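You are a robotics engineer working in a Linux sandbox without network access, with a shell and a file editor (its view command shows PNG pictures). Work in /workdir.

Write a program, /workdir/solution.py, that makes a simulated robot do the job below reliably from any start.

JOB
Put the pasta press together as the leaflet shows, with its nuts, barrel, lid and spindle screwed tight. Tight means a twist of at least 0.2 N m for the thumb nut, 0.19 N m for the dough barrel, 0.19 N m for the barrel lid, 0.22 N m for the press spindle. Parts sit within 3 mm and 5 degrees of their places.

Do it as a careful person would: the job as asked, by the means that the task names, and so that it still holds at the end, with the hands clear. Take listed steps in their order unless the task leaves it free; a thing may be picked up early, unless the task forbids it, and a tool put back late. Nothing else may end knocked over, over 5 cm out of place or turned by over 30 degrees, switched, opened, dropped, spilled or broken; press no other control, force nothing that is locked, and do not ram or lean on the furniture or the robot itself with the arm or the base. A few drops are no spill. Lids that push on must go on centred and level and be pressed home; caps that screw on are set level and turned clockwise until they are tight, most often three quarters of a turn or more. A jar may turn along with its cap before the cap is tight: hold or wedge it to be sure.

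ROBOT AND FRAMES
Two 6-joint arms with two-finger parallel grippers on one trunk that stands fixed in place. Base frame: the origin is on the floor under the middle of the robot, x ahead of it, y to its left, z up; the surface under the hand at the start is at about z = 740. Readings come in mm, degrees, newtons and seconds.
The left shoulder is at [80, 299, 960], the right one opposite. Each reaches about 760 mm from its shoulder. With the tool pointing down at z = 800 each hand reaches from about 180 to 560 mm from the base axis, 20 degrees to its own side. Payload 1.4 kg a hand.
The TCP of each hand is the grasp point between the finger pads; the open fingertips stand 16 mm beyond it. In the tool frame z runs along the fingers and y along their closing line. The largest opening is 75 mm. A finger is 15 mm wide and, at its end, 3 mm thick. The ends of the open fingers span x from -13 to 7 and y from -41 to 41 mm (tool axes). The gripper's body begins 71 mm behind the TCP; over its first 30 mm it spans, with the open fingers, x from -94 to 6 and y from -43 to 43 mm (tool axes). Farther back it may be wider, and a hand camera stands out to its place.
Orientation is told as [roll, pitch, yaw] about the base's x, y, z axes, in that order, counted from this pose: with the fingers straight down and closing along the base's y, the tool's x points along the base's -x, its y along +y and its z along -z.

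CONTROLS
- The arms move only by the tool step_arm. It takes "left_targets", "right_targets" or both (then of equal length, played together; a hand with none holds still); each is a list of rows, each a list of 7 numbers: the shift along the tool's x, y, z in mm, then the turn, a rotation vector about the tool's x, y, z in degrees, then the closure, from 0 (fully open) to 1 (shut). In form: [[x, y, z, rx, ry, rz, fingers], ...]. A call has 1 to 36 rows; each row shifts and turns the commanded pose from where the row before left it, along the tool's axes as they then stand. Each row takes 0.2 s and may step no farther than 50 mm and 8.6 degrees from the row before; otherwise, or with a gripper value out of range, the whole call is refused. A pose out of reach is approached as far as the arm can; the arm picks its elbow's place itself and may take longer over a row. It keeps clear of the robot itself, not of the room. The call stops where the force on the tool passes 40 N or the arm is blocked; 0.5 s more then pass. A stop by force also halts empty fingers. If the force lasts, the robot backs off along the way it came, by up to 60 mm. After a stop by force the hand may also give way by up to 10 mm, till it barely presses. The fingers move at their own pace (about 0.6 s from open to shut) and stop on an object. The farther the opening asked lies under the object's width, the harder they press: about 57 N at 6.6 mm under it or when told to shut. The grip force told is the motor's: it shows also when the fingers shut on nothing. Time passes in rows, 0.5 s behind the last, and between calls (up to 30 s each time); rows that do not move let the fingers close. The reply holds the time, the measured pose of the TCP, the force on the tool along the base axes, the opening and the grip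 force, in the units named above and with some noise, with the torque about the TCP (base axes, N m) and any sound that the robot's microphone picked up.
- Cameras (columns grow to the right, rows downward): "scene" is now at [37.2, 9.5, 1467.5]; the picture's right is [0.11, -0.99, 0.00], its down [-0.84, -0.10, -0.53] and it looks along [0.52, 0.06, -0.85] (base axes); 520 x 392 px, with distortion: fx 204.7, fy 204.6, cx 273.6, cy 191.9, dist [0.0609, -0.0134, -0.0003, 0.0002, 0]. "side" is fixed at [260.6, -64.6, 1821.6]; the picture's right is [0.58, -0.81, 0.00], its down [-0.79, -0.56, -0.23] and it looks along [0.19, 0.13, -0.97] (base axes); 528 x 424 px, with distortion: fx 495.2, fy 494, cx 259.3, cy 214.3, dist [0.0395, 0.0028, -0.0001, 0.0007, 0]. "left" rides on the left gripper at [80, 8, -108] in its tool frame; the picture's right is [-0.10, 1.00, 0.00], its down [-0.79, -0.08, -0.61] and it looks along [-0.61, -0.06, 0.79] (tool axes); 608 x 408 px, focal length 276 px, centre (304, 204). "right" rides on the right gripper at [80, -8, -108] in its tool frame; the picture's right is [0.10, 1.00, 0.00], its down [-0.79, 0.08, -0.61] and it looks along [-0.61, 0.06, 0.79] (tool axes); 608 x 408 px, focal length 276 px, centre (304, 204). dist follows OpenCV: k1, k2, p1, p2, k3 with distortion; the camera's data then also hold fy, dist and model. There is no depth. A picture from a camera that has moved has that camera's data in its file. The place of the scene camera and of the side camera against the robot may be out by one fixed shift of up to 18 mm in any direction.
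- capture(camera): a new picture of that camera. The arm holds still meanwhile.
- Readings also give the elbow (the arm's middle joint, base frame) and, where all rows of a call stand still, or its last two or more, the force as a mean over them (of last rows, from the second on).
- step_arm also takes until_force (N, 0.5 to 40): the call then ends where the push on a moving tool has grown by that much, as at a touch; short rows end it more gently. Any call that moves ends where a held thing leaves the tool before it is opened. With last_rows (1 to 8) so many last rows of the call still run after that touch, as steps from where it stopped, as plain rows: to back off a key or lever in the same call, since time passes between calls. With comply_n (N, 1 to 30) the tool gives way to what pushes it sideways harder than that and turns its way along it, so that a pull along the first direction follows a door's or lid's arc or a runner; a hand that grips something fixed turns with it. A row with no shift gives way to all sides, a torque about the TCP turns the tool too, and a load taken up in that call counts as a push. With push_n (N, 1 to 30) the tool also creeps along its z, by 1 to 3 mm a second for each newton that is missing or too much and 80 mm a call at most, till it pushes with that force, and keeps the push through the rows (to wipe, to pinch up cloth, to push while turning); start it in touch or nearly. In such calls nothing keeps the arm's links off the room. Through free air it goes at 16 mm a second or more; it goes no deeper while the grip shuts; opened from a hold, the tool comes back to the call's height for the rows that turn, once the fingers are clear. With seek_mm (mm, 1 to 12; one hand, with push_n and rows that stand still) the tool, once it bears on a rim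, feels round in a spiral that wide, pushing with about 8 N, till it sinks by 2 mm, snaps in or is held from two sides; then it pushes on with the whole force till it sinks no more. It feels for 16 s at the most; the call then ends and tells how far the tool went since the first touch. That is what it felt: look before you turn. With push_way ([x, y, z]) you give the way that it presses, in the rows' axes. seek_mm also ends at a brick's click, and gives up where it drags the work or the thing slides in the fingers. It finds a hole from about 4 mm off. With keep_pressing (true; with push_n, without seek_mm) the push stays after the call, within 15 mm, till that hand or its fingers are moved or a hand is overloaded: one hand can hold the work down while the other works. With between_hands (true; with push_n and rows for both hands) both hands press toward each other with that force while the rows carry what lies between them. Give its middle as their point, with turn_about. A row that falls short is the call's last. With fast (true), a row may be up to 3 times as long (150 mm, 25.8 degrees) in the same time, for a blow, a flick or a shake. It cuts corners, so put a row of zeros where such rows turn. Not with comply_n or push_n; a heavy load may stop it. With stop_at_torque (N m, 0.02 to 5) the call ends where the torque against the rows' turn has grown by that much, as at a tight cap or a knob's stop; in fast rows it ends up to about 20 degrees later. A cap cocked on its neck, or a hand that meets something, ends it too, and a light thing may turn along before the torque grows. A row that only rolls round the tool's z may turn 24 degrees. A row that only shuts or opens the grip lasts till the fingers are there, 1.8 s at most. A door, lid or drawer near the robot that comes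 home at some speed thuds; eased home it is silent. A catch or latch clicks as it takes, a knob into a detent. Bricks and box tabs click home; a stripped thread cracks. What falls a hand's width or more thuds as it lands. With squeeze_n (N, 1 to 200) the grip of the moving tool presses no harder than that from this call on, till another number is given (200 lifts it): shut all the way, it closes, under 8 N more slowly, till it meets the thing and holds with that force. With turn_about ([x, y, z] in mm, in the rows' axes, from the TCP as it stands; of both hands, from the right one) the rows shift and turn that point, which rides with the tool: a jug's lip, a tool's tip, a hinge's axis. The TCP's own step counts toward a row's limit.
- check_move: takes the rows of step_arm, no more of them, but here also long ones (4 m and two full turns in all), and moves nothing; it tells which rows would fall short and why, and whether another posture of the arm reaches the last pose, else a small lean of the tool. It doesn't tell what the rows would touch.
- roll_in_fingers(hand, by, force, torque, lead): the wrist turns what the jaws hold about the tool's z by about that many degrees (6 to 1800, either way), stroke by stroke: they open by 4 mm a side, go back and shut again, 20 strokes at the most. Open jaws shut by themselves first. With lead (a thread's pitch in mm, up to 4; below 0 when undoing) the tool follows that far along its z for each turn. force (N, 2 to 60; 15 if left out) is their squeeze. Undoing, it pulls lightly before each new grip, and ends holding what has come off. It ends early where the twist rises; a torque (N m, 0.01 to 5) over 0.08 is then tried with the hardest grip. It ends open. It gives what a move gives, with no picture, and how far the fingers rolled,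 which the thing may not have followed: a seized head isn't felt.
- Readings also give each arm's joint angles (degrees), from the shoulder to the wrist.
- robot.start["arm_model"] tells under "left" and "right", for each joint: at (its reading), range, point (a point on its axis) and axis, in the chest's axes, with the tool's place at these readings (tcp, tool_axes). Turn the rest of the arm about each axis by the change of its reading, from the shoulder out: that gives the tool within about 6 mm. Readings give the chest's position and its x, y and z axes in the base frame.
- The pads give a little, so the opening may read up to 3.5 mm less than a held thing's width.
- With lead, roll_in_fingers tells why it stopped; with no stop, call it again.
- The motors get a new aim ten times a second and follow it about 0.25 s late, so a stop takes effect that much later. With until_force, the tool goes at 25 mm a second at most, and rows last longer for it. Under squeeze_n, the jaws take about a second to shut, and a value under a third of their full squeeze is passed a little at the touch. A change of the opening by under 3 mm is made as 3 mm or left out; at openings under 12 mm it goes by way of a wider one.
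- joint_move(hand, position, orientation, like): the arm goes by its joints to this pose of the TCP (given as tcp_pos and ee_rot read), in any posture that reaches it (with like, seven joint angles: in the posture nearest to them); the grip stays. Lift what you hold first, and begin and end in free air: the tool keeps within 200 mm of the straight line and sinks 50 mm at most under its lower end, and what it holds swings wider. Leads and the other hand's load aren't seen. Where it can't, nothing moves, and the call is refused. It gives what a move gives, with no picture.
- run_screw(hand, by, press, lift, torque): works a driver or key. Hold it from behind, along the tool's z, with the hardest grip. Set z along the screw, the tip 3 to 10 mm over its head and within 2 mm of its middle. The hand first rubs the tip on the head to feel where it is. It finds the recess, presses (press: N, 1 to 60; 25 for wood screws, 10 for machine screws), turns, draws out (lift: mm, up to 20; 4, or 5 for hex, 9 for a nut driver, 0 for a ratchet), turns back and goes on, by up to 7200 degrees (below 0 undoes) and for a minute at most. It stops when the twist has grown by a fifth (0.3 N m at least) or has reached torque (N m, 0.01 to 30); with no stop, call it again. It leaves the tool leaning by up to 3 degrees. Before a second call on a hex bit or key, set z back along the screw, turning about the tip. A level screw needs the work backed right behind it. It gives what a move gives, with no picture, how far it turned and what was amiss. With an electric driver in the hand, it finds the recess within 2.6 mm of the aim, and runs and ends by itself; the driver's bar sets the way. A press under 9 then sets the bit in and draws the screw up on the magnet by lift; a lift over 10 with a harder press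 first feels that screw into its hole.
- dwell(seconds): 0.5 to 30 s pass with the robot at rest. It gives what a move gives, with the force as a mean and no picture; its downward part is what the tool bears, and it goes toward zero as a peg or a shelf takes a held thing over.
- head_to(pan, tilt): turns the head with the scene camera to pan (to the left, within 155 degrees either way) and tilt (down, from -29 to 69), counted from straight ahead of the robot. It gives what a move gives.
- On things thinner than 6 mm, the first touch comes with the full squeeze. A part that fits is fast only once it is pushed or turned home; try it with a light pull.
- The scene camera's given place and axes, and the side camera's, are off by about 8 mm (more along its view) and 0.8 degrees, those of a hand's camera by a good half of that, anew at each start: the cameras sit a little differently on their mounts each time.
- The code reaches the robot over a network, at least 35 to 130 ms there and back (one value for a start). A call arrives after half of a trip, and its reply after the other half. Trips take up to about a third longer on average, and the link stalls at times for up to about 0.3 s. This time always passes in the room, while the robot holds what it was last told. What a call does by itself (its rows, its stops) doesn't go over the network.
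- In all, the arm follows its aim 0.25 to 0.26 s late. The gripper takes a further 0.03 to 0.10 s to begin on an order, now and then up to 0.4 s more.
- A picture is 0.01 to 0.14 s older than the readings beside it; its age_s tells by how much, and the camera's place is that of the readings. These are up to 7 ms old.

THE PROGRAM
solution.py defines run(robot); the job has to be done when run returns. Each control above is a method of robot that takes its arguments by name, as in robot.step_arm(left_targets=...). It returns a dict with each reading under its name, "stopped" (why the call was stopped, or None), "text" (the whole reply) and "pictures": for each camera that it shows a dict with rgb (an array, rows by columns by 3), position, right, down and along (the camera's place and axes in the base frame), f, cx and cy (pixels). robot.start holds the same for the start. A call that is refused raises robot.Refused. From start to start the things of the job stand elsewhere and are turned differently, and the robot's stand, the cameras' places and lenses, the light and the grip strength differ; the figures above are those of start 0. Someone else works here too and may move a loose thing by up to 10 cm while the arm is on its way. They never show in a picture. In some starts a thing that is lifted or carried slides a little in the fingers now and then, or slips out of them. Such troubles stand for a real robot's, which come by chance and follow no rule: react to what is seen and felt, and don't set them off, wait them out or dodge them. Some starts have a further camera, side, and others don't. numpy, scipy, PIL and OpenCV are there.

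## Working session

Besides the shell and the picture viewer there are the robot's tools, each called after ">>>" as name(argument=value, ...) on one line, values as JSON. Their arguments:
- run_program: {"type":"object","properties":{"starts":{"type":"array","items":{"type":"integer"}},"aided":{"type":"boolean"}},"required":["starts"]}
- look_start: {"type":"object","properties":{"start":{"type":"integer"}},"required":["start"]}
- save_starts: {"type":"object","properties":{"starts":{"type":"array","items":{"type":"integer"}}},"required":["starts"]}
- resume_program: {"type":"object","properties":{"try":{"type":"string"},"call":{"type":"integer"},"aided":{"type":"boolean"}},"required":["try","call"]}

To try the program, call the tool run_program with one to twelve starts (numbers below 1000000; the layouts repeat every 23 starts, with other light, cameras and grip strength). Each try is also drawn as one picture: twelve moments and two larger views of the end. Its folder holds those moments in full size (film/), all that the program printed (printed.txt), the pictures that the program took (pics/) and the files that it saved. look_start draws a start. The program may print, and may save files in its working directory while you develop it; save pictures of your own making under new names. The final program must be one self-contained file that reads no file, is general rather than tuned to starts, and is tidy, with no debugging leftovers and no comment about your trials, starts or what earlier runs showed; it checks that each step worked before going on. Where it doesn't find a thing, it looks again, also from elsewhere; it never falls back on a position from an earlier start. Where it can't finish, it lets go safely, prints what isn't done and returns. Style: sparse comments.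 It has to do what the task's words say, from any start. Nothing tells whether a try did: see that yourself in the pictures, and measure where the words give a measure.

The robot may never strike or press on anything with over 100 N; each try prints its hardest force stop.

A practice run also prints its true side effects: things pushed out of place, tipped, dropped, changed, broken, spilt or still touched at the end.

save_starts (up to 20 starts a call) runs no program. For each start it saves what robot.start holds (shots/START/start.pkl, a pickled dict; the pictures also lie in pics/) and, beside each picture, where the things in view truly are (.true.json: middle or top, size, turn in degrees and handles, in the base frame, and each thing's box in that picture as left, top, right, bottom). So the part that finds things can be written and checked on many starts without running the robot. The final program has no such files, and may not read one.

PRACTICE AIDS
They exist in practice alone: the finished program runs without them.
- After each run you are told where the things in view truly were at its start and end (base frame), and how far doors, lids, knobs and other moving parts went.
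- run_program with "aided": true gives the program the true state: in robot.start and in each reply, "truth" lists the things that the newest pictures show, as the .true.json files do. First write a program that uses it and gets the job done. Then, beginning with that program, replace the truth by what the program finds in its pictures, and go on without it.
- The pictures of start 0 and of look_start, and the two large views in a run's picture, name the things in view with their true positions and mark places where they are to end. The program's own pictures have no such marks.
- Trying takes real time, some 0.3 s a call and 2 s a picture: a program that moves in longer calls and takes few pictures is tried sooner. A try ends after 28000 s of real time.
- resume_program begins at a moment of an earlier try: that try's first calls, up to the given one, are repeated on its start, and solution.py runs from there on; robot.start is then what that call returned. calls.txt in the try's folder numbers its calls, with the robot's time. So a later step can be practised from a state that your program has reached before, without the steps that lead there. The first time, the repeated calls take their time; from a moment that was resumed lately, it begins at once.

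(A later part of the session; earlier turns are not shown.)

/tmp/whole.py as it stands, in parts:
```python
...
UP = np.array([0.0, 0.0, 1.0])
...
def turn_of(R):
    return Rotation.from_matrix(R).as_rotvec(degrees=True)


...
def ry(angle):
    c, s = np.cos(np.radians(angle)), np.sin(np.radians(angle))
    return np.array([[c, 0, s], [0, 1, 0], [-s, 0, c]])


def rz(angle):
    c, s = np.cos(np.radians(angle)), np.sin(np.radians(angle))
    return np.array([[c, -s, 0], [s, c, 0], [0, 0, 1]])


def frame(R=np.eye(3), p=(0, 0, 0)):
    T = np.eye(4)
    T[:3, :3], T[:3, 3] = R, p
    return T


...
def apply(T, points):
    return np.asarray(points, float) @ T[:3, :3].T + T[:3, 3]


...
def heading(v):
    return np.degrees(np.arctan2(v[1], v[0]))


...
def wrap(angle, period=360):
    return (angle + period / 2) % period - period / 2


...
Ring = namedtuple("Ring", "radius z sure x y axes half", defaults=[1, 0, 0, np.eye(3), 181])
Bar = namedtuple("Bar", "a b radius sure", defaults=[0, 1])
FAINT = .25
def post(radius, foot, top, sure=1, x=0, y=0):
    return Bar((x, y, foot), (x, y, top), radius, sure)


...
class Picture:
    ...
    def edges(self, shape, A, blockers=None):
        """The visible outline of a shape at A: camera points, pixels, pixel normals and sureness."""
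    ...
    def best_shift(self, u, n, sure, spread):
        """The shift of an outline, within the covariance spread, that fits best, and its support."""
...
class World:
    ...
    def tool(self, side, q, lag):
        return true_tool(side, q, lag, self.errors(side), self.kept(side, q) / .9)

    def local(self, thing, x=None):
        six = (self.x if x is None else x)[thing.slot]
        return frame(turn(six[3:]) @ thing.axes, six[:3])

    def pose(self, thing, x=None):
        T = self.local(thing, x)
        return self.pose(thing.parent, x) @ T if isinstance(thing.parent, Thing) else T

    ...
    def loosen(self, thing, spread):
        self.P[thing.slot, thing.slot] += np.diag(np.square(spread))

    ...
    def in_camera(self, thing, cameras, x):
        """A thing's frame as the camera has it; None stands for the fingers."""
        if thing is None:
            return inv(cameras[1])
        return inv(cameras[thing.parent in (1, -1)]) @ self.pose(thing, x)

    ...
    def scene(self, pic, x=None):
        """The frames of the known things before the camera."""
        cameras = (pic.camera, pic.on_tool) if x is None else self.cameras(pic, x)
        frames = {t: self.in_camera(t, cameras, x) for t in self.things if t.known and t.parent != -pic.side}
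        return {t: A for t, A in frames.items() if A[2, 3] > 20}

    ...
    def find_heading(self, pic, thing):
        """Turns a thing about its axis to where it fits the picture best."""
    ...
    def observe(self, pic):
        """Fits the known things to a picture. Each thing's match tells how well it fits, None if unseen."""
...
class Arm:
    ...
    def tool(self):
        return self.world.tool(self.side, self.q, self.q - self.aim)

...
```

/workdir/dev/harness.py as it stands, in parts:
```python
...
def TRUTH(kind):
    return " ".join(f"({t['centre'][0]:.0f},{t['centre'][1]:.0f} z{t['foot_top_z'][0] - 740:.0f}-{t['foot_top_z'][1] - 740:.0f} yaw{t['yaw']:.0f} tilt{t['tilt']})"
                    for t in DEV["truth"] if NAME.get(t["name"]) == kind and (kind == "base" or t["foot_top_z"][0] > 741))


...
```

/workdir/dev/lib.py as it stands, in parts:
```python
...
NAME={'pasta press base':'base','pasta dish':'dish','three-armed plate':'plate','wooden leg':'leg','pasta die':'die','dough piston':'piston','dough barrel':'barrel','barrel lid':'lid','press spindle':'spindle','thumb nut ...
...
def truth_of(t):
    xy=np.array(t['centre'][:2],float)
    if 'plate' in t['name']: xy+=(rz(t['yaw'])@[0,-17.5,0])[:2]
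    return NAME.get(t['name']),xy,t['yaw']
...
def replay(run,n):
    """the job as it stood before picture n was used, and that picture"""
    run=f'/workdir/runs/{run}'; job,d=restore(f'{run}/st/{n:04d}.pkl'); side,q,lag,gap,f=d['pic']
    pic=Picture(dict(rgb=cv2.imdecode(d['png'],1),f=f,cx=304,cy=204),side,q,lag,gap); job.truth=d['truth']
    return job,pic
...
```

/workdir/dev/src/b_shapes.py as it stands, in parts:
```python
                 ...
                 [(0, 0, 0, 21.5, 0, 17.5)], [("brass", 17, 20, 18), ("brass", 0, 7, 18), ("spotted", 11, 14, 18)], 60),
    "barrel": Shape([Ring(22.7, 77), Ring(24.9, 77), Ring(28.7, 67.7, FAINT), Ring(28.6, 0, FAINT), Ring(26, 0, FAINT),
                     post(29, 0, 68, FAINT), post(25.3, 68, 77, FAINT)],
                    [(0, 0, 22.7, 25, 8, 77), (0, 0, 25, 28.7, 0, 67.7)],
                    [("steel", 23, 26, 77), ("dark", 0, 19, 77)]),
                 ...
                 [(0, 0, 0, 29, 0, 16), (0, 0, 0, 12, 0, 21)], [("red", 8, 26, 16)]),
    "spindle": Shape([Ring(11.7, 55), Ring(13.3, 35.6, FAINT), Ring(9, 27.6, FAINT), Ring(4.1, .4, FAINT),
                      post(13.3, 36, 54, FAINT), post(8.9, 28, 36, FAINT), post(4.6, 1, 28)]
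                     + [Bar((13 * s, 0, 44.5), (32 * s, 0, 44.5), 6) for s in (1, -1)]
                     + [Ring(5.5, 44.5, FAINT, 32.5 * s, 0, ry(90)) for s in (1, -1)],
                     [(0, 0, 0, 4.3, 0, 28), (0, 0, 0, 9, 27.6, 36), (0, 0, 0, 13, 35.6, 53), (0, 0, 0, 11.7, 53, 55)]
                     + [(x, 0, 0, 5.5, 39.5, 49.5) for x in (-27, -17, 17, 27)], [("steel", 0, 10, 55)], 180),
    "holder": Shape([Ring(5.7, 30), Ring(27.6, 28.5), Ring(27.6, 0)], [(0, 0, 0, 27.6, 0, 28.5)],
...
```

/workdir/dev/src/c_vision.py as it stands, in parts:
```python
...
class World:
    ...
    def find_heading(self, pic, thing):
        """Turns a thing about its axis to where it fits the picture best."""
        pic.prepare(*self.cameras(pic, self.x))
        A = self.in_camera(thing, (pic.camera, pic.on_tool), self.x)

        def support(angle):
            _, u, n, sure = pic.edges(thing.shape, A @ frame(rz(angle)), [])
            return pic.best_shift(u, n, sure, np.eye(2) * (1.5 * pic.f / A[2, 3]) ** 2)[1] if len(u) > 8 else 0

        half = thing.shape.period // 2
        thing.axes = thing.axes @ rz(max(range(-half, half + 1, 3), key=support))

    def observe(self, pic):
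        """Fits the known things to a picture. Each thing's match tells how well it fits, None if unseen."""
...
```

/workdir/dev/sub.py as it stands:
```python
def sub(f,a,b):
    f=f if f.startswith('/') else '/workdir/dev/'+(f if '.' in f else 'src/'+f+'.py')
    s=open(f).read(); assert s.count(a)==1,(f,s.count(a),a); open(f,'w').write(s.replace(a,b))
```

View /tmp/a.png

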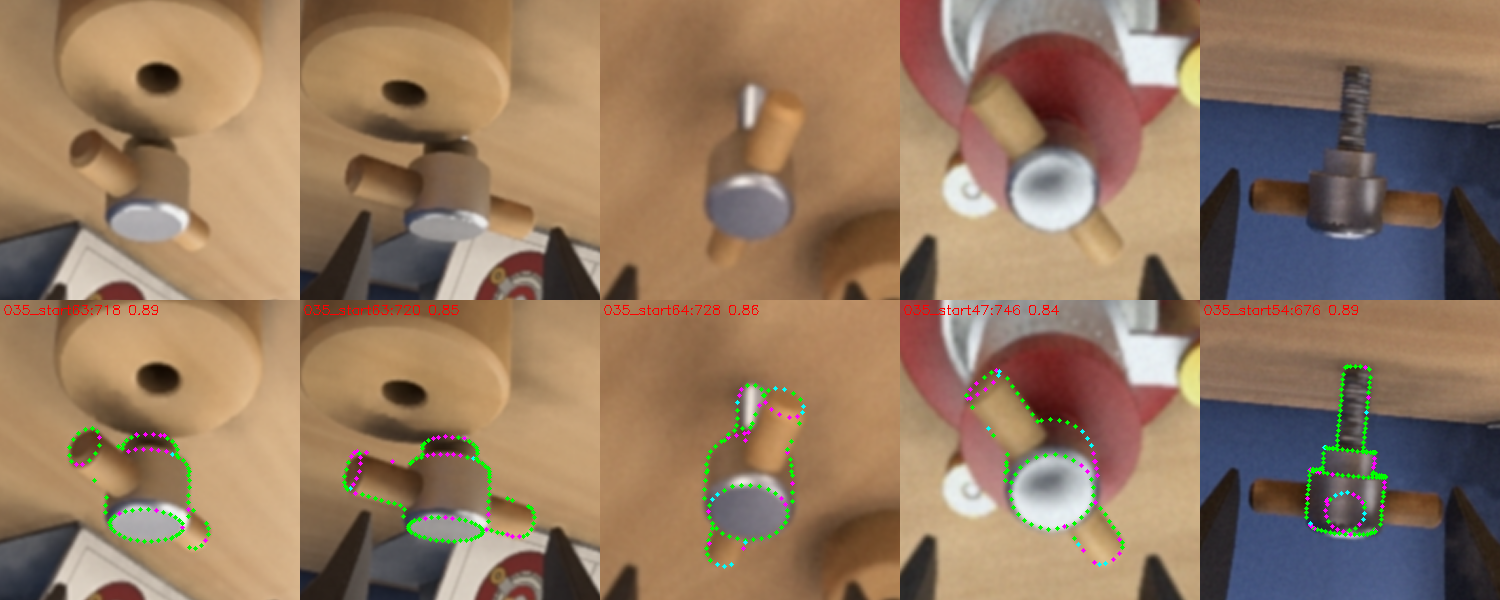

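```bash
cd /workdir/dev; cat > e.py <<'E'
from sub import sub
B='b_shapes'
sub(B,'''Ring(13.3, 35.6, FAINT), Ring(9, 27.6, FAINT), Ring(4.1, .4, FAINT),
                      post(13.3, 36, 54, FAINT)''','''Ring(13.4, 35.2, FAINT), Ring(9, 27.3, FAINT), Ring(4.2, .8, FAINT),
                      post(13.4, 36, 54, FAINT)''')
sub(B,'Bar((13 * s, 0, 44.5), (32 * s, 0, 44.5), 6)','Bar((13 * s, 0, 45), (32 * s, 0, 45), 6)')
sub(B,'Ring(5.5, 44.5, FAINT, 32.5 * s, 0, ry(90))','Ring(5.9, 45, FAINT, 31.7 * s, 0, ry(90))')
sub(B,'(0, 0, 0, 9, 27.6, 36), (0, 0, 0, 13, 35.6, 53)','(0, 0, 0, 9, 27.3, 36), (0, 0, 0, 13.2, 35.2, 53)')
sub(B,'[(x, 0, 0, 5.5, 39.5, 49.5) for x in (-27, -17, 17, 27)]','[(x, 0, 0, 5.5, 40, 50) for x in (-26.5, -17, 17, 26.5)]')
sub(B,'Ring(28.7, 67.7, FAINT)','Ring(28.7, 67.4, FAINT)'); sub(B,'Ring(24.9, 77)','Ring(24.8, 77)'); sub(B,'28.7, 0, 67.7)','28.7, 0, 67.4)')
sub('c_vision','''        A = self.in_camera(thing, (pic.camera, pic.on_tool), self.x)

        def support(angle):
            _, u, n, sure = pic.edges(thing.shape, A @ frame(rz(angle)), [])
            return pic.best_shift(u, n, sure, np.eye(2) * (1.5 * pic.f / A[2, 3]) ** 2)[1] if len(u) > 8 else 0
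''','''        A = self.in_camera(thing, (pic.camera, pic.on_tool), self.x)
        blockers = self.blockers(self.scene(pic), A, thing.shape, thing)

        def support(angle):
            _, u, n, sure = pic.edges(thing.shape, A @ frame(rz(angle)), blockers)
            if len(u) < 8:
                return 0
            step, _ = pic.best_shift(u, n, sure, np.eye(2) * (1.5 * pic.f / A[2, 3]) ** 2)
            return (pic.support(u + step, n) - .1).sum() - abs(angle) / 45
''')
E
python e.py; cat > hd.py <<'E'
from cal2 import *
import random
for kind in sys.argv[1:]:
    E=[]
    for o in [o for o in I if o[0]==kind and o[3]!='held'][::2]:
        job,pic=replay(o[1],o[2]); w=job.world; t=job.busy; tr=[u for u in job.truth if NAME.get(u['name'])==kind]
        if not tr or tr[0]['tilt']>5 or norm(truth_of(tr[0])[1]-w.pose(t)[:2,3])>25: continue
        t.axes=t.axes@rz(random.uniform(-40,40)); w.loosen(t,[.7,.7,0,0,0,3] if o[3]=='table' else [.7,.7,2,1.5,1.5,3]); w.find_heading(pic,t); w.observe(pic)
        e=wrap(heading(w.pose(t)[:,0])-tr[0]['yaw'],t.shape.period); dz=w.pose(t)[2,3]-tr[0]['foot_top_z'][0]; E.append((e,t.match or 0,dz))
        if abs(e)>8 or (t.match or 0)<.6: print(o[1:4],round(o[5]),round(e),round(t.match or 0,2))
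    E=np.array(E); print(kind,len(E),np.percentile(abs(E[:,0]),[50,90]),np.percentile(E[:,1],[5,50]),'dz',np.percentile(E[abs(E[:,2])>.3,2],[0,10,50,90,100]))
E
python hd.py spindle > /tmp/c1.txt & python hd.py die plate; wait; cat /tmp/c1.txt
```

```text
('034_start5', 620, 'table') 66 -19 0.38
die 55 [0.27 0.65] [0.85 0.93] dz [-1.02 -0.51 -0.41  0.79  1.57]
('035_start52', 311, 'press') 55 2 0.44
plate 57 [0.27 0.72] [0.86 0.92] dz [-20.68  -0.65  -0.46  -0.32   0.83]
('035_start54', 671, 'table') 6 -9 0.92
spindle 105 [0.44 0.79] [0.81 0.91] dz [-3.15 -1.85 -0.99  0.53  2.6 ]
```

```bash
cd /workdir/dev; cat > sl.py <<'E'
from cal2 import *
import copy
def loose(w,pic,t,spread):
    x,P=w.x.copy(),w.P.copy(); L0=w.local(t); w.loosen(t,spread); w.observe(pic); L=w.local(t); m=t.match or 0; w.x,w.P=x,P
    return m,apply(L,UP*t.shape.height/2)-apply(L0,UP*t.shape.height/2),turn_of(L[:3,:3]@L0[:3,:3].T)
for run in sys.argv[1:]:
    last=None
    for o in [o for o in I if o[1]==run and o[3]=='held']:
        job,pic=replay(o[1],o[2]); w=job.world; t=job.busy; arm=job.active
        w.observe(pic); T=arm.tool()@w.local(t)
        tr=min((u for u in job.truth if NAME.get(u['name'])==t.kind),key=lambda u:norm(np.array(u['centre'])-apply(T,UP*t.shape.height/2)),default=None)
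        if tr is None: continue
        dz=tr['centre'][2]-apply(T,UP*t.shape.height/2)[2]; m=t.match or 0
        m2,d,r=loose(w,pic,t,[1.5,.2,2.5,.5,3,1])
        if abs(dz)>2 or norm(d)>1.6 or m2>m+.04: print(run[4:],o[2],t.kind,'true-est',round(dz,1),round(m,2),round(m2,2),d,r)
E
python sl.py 035_start57 035_start47 > /tmp/c1.txt & python sl.py 035_start59 035_start50 034_start15; wait; cat /tmp/c1.txt | awk 'NR<22 || /start47/'
```

```text
start59 246 leg true-est -0.6 0.95 0.97 [-0.86  0.07  1.7 ] [-0.15  0.65 -0.04]
start59 318 nut true-est 1.2 0.83 0.89 [-0.17  0.04  0.2 ] [ 0.72 -1.1   0.04]
start59 324 nut true-est 2.1 0.95 0.93 [ 0.25 -0.07 -0.31] [ 0.03  1.02 -0.01]
start59 588 barrel true-est -4.2 0.69 0.9 [-1.42 -0.02  4.38] [0.05 1.03 0.01]
start59 590 barrel true-est -4.2 0.72 0.9 [-1.16 -0.07  4.01] [0.03 1.03 0.04]
start59 596 barrel true-est -3.2 0.7 0.87 [-1.19 -0.03  4.03] [-0.    1.03  0.01]
start59 599 barrel true-est -2.6 0.7 0.87 [-1.44 -0.36  3.7 ] [0.16 0.39 0.22]
start59 603 barrel true-est -4.8 0.72 0.92 [-1.67 -0.12  4.54] [-0.08  0.53  0.03]
start59 611 barrel true-est -4.5 0.73 0.89 [-1.56 -0.12  4.26] [-0.09  0.55  0.02]
start59 619 barrel true-est -4.6 0.71 0.89 [-1.62 -0.12  4.45] [-0.06  0.64  0.03]
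start59 627 barrel true-est -4.4 0.72 0.91 [-1.56  0.06  4.07] [0.16 0.8  0.  ]
start59 637 barrel true-est 0.5 0.79 0.87 [-0.84 -0.12  0.37] [-0.06 -0.93  0.04]
start50 155 leg true-est 0.6 0.87 0.92 [-0.67  0.02  0.98] [ 0.    0.79 -0.01]
start50 288 leg true-est -0.2 0.98 0.96 [-0.93  0.08  1.36] [ 0.09  1.21 -0.11]
start50 290 leg true-est -0.0 0.94 0.93 [-0.98  0.07  1.42] [ 0.1   1.32 -0.11]
start50 293 leg true-est 1.1 0.96 0.96 [-0.91  0.06  1.34] [ 0.1   1.35 -0.1 ]
start50 493 nut true-est 0.5 0.78 0.82 [-0.04 -0.02  0.05] [-0.25  0.52  0.01]
start50 542 nut true-est 2.2 0.92 0.94 [-0.06 -0.01  0.13] [ 0.29  0.52 -0.01]
start50 544 nut true-est 2.2 0.9 0.91 [-0.09  0.01  0.15] [ 0.2   0.08 -0.  ]
start50 682 barrel true-est -2.1 0.89 0.89 [ 0.07 -0.   -0.08] [-0.01 -0.02  0.03]
start15 264 leg true-est -1.0 0.88 0.87 [-1.2   0.08  1.72] [-0.07  1.39 -0.01]
start15 266 leg true-est -0.6 0.85 0.82 [-1.23  0.08  1.76] [-0.07  1.53 -0.02]
start15 269 leg true-est -1.1 0.88 0.84 [-1.21  0.09  1.72] [-0.04  1.49 -0.05]
start15 411 nut true-est 0.7 0.84 0.9 [-0.37  0.03  0.52] [ 0.57 -0.95  0.01]
start15 423 nut true-est 2.0 0.92 0.92 [ 0.03 -0.01  0.03] [ 0.22  0.71 -0.03]
start15 531 nut true-est 2.0 0.87 0.86 [-0.2  -0.    0.27] [-0.15 -0.41 -0.  ]
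start15 645 nut true-est 0.7 0.91 0.95 [-0.52  0.08  0.82] [-0.08 -0.11 -0.07]
start15 748 die true-est 2.2 0.49 0.52 [ 0.13  0.07 -0.37] [ 0.24 -2.88 -0.35]
start15 754 die true-est 2.0 0.46 0.48 [-0.  0.  0.] [-0. -0. -0.]
start15 774 barrel true-est -1.7 0.89 0.94 [ 0.07 -0.   -0.27] [-0.01 -0.29  0.03]
start57 62 nut true-est -3.8 0.15 0.9 [0.58 0.11 3.89] [-0.17 -0.3   0.08]
start57 228 dish true-est -6.5 0.47 1.0 [2.83 0.16 7.1 ] [-1.04  1.64  1.5 ]
start57 290 leg true-est -0.1 0.95 0.83 [-1.28  0.12  1.79] [ 0.09  1.77 -0.13]
start57 405 nut true-est 2.0 0.9 0.91 [-0.18  0.03  0.21] [ 0.22 -0.5   0.  ]
start57 415 nut true-est 2.5 0.83 0.85 [ 0.05  0.03 -0.11] [0.1  0.03 0.  ]
start57 418 nut true-est 2.5 0.88 0.9 [ 0.08 -0.02 -0.05] [ 0.19  0.7  -0.02]
start57 464 nut true-est -0.7 0.77 0.87 [-0.9   0.05  1.99] [ 0.78 -1.73  0.01]
start57 656 barrel true-est -2.1 0.75 0.91 [-0.92  0.21  3.09] [ 0.25  1.26 -0.05]
start57 658 barrel true-est -2.2 0.76 0.88 [-1.26  0.04  3.3 ] [0.22 0.86 0.02]
start57 662 barrel true-est -2.8 0.74 0.88 [-1.19  0.03  3.42] [0.16 0.93 0.01]
start57 665 barrel true-est -1.6 0.77 0.91 [-1.39 -0.3   2.91] [ 0.21 -0.09  0.25]
start57 669 barrel true-est -3.4 0.76 0.92 [-1.64  0.12  4.02] [ 0.2   0.71 -0.01]
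start57 677 barrel true-est -3.9 0.78 0.92 [-1.64  0.12  4.11] [ 0.22  0.8  -0.  ]
start57 685 barrel true-est -3.3 0.79 0.92 [-1.63  0.15  4.08] [ 0.28  0.96 -0.01]
start57 693 barrel true-est -3.7 0.8 0.93 [-1.55  0.1   4.06] [ 0.17  0.88 -0.01]
start57 703 barrel true-est -2.6 0.75 0.91 [-1.37  0.09  3.88] [ 0.1   0.81 -0.02]
start57 707 barrel true-est -2.9 0.79 0.93 [-1.44  0.18  3.83] [ 0.26  0.95 -0.04]
start57 715 barrel true-est -2.6 0.75 0.95 [-1.33  0.15  3.71] [ 0.26  1.03 -0.02]
start57 723 barrel true-est -2.6 0.76 0.94 [-1.22  0.15  3.56] [ 0.24  1.06 -0.02]
start57 731 barrel true-est -2.9 0.77 0.95 [-0.98  0.12  3.46] [ 0.27  1.28 -0.03]
start57 741 barrel true-est -2.6 0.79 0.88 [-0.7  -0.    3.15] [ 0.    1.05 -0.  ]
start47 169 leg true-est 0.5 0.88 0.92 [-0.48  0.03  0.69] [ 0.01  0.37 -0.01]
start47 171 leg true-est 1.9 0.88 0.89 [-0.95  0.03  1.43] [-0.1   1.1   0.03]
start47 173 leg true-est 1.7 0.95 0.91 [-1.32  0.12  1.95] [ 0.02  1.69 -0.13]
start47 258 nut true-est 2.7 0.81 0.83 [-0.01  0.04  0.05] [ 0.31 -0.03 -0.01]
start47 260 nut true-est 3.1 0.82 0.85 [-0.18  0.08  0.31] [ 0.45 -0.89 -0.01]
start47 264 nut true-est 2.7 0.78 0.79 [ 0.1   0.04 -0.11] [ 0.02 -0.1   0.  ]
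start47 267 nut true-est 2.8 0.91 0.91 [ 0.2   0.05 -0.15] [ 0.04  1.37 -0.03]
start47 312 nut true-est 1.1 0.66 0.83 [-0.33  0.26  0.52] [ 1.14 -2.04  0.08]
start47 314 nut true-est 1.1 0.75 0.79 [ 0.06  0.13 -0.13] [ 0.47 -1.2   0.05]
start47 323 nut true-est 2.9 0.95 0.95 [ 0.22 -0.03 -0.2 ] [ 0.22  1.16 -0.04]
start47 368 nut true-est 2.2 0.93 0.92 [ 0.14  0.03 -0.23] [ 0.19 -0.57  0.  ]
start47 370 nut true-est 2.0 0.89 0.94 [-0.46 -0.04  0.63] [ 0.24 -0.75  0.01]
start47 381 nut true-est 2.6 0.8 0.91 [ 0.5  -0.05 -0.6 ] [-0.08  2.71  0.03]
start47 653 spindle true-est -1.7 0.85 0.88 [ 1.47  0.48 -1.89] [-0.62  0.49 -1.45]
start47 657 spindle true-est 0.1 0.81 0.86 [-0.19 -0.15  0.21] [-0.66  0.13  0.46]
```

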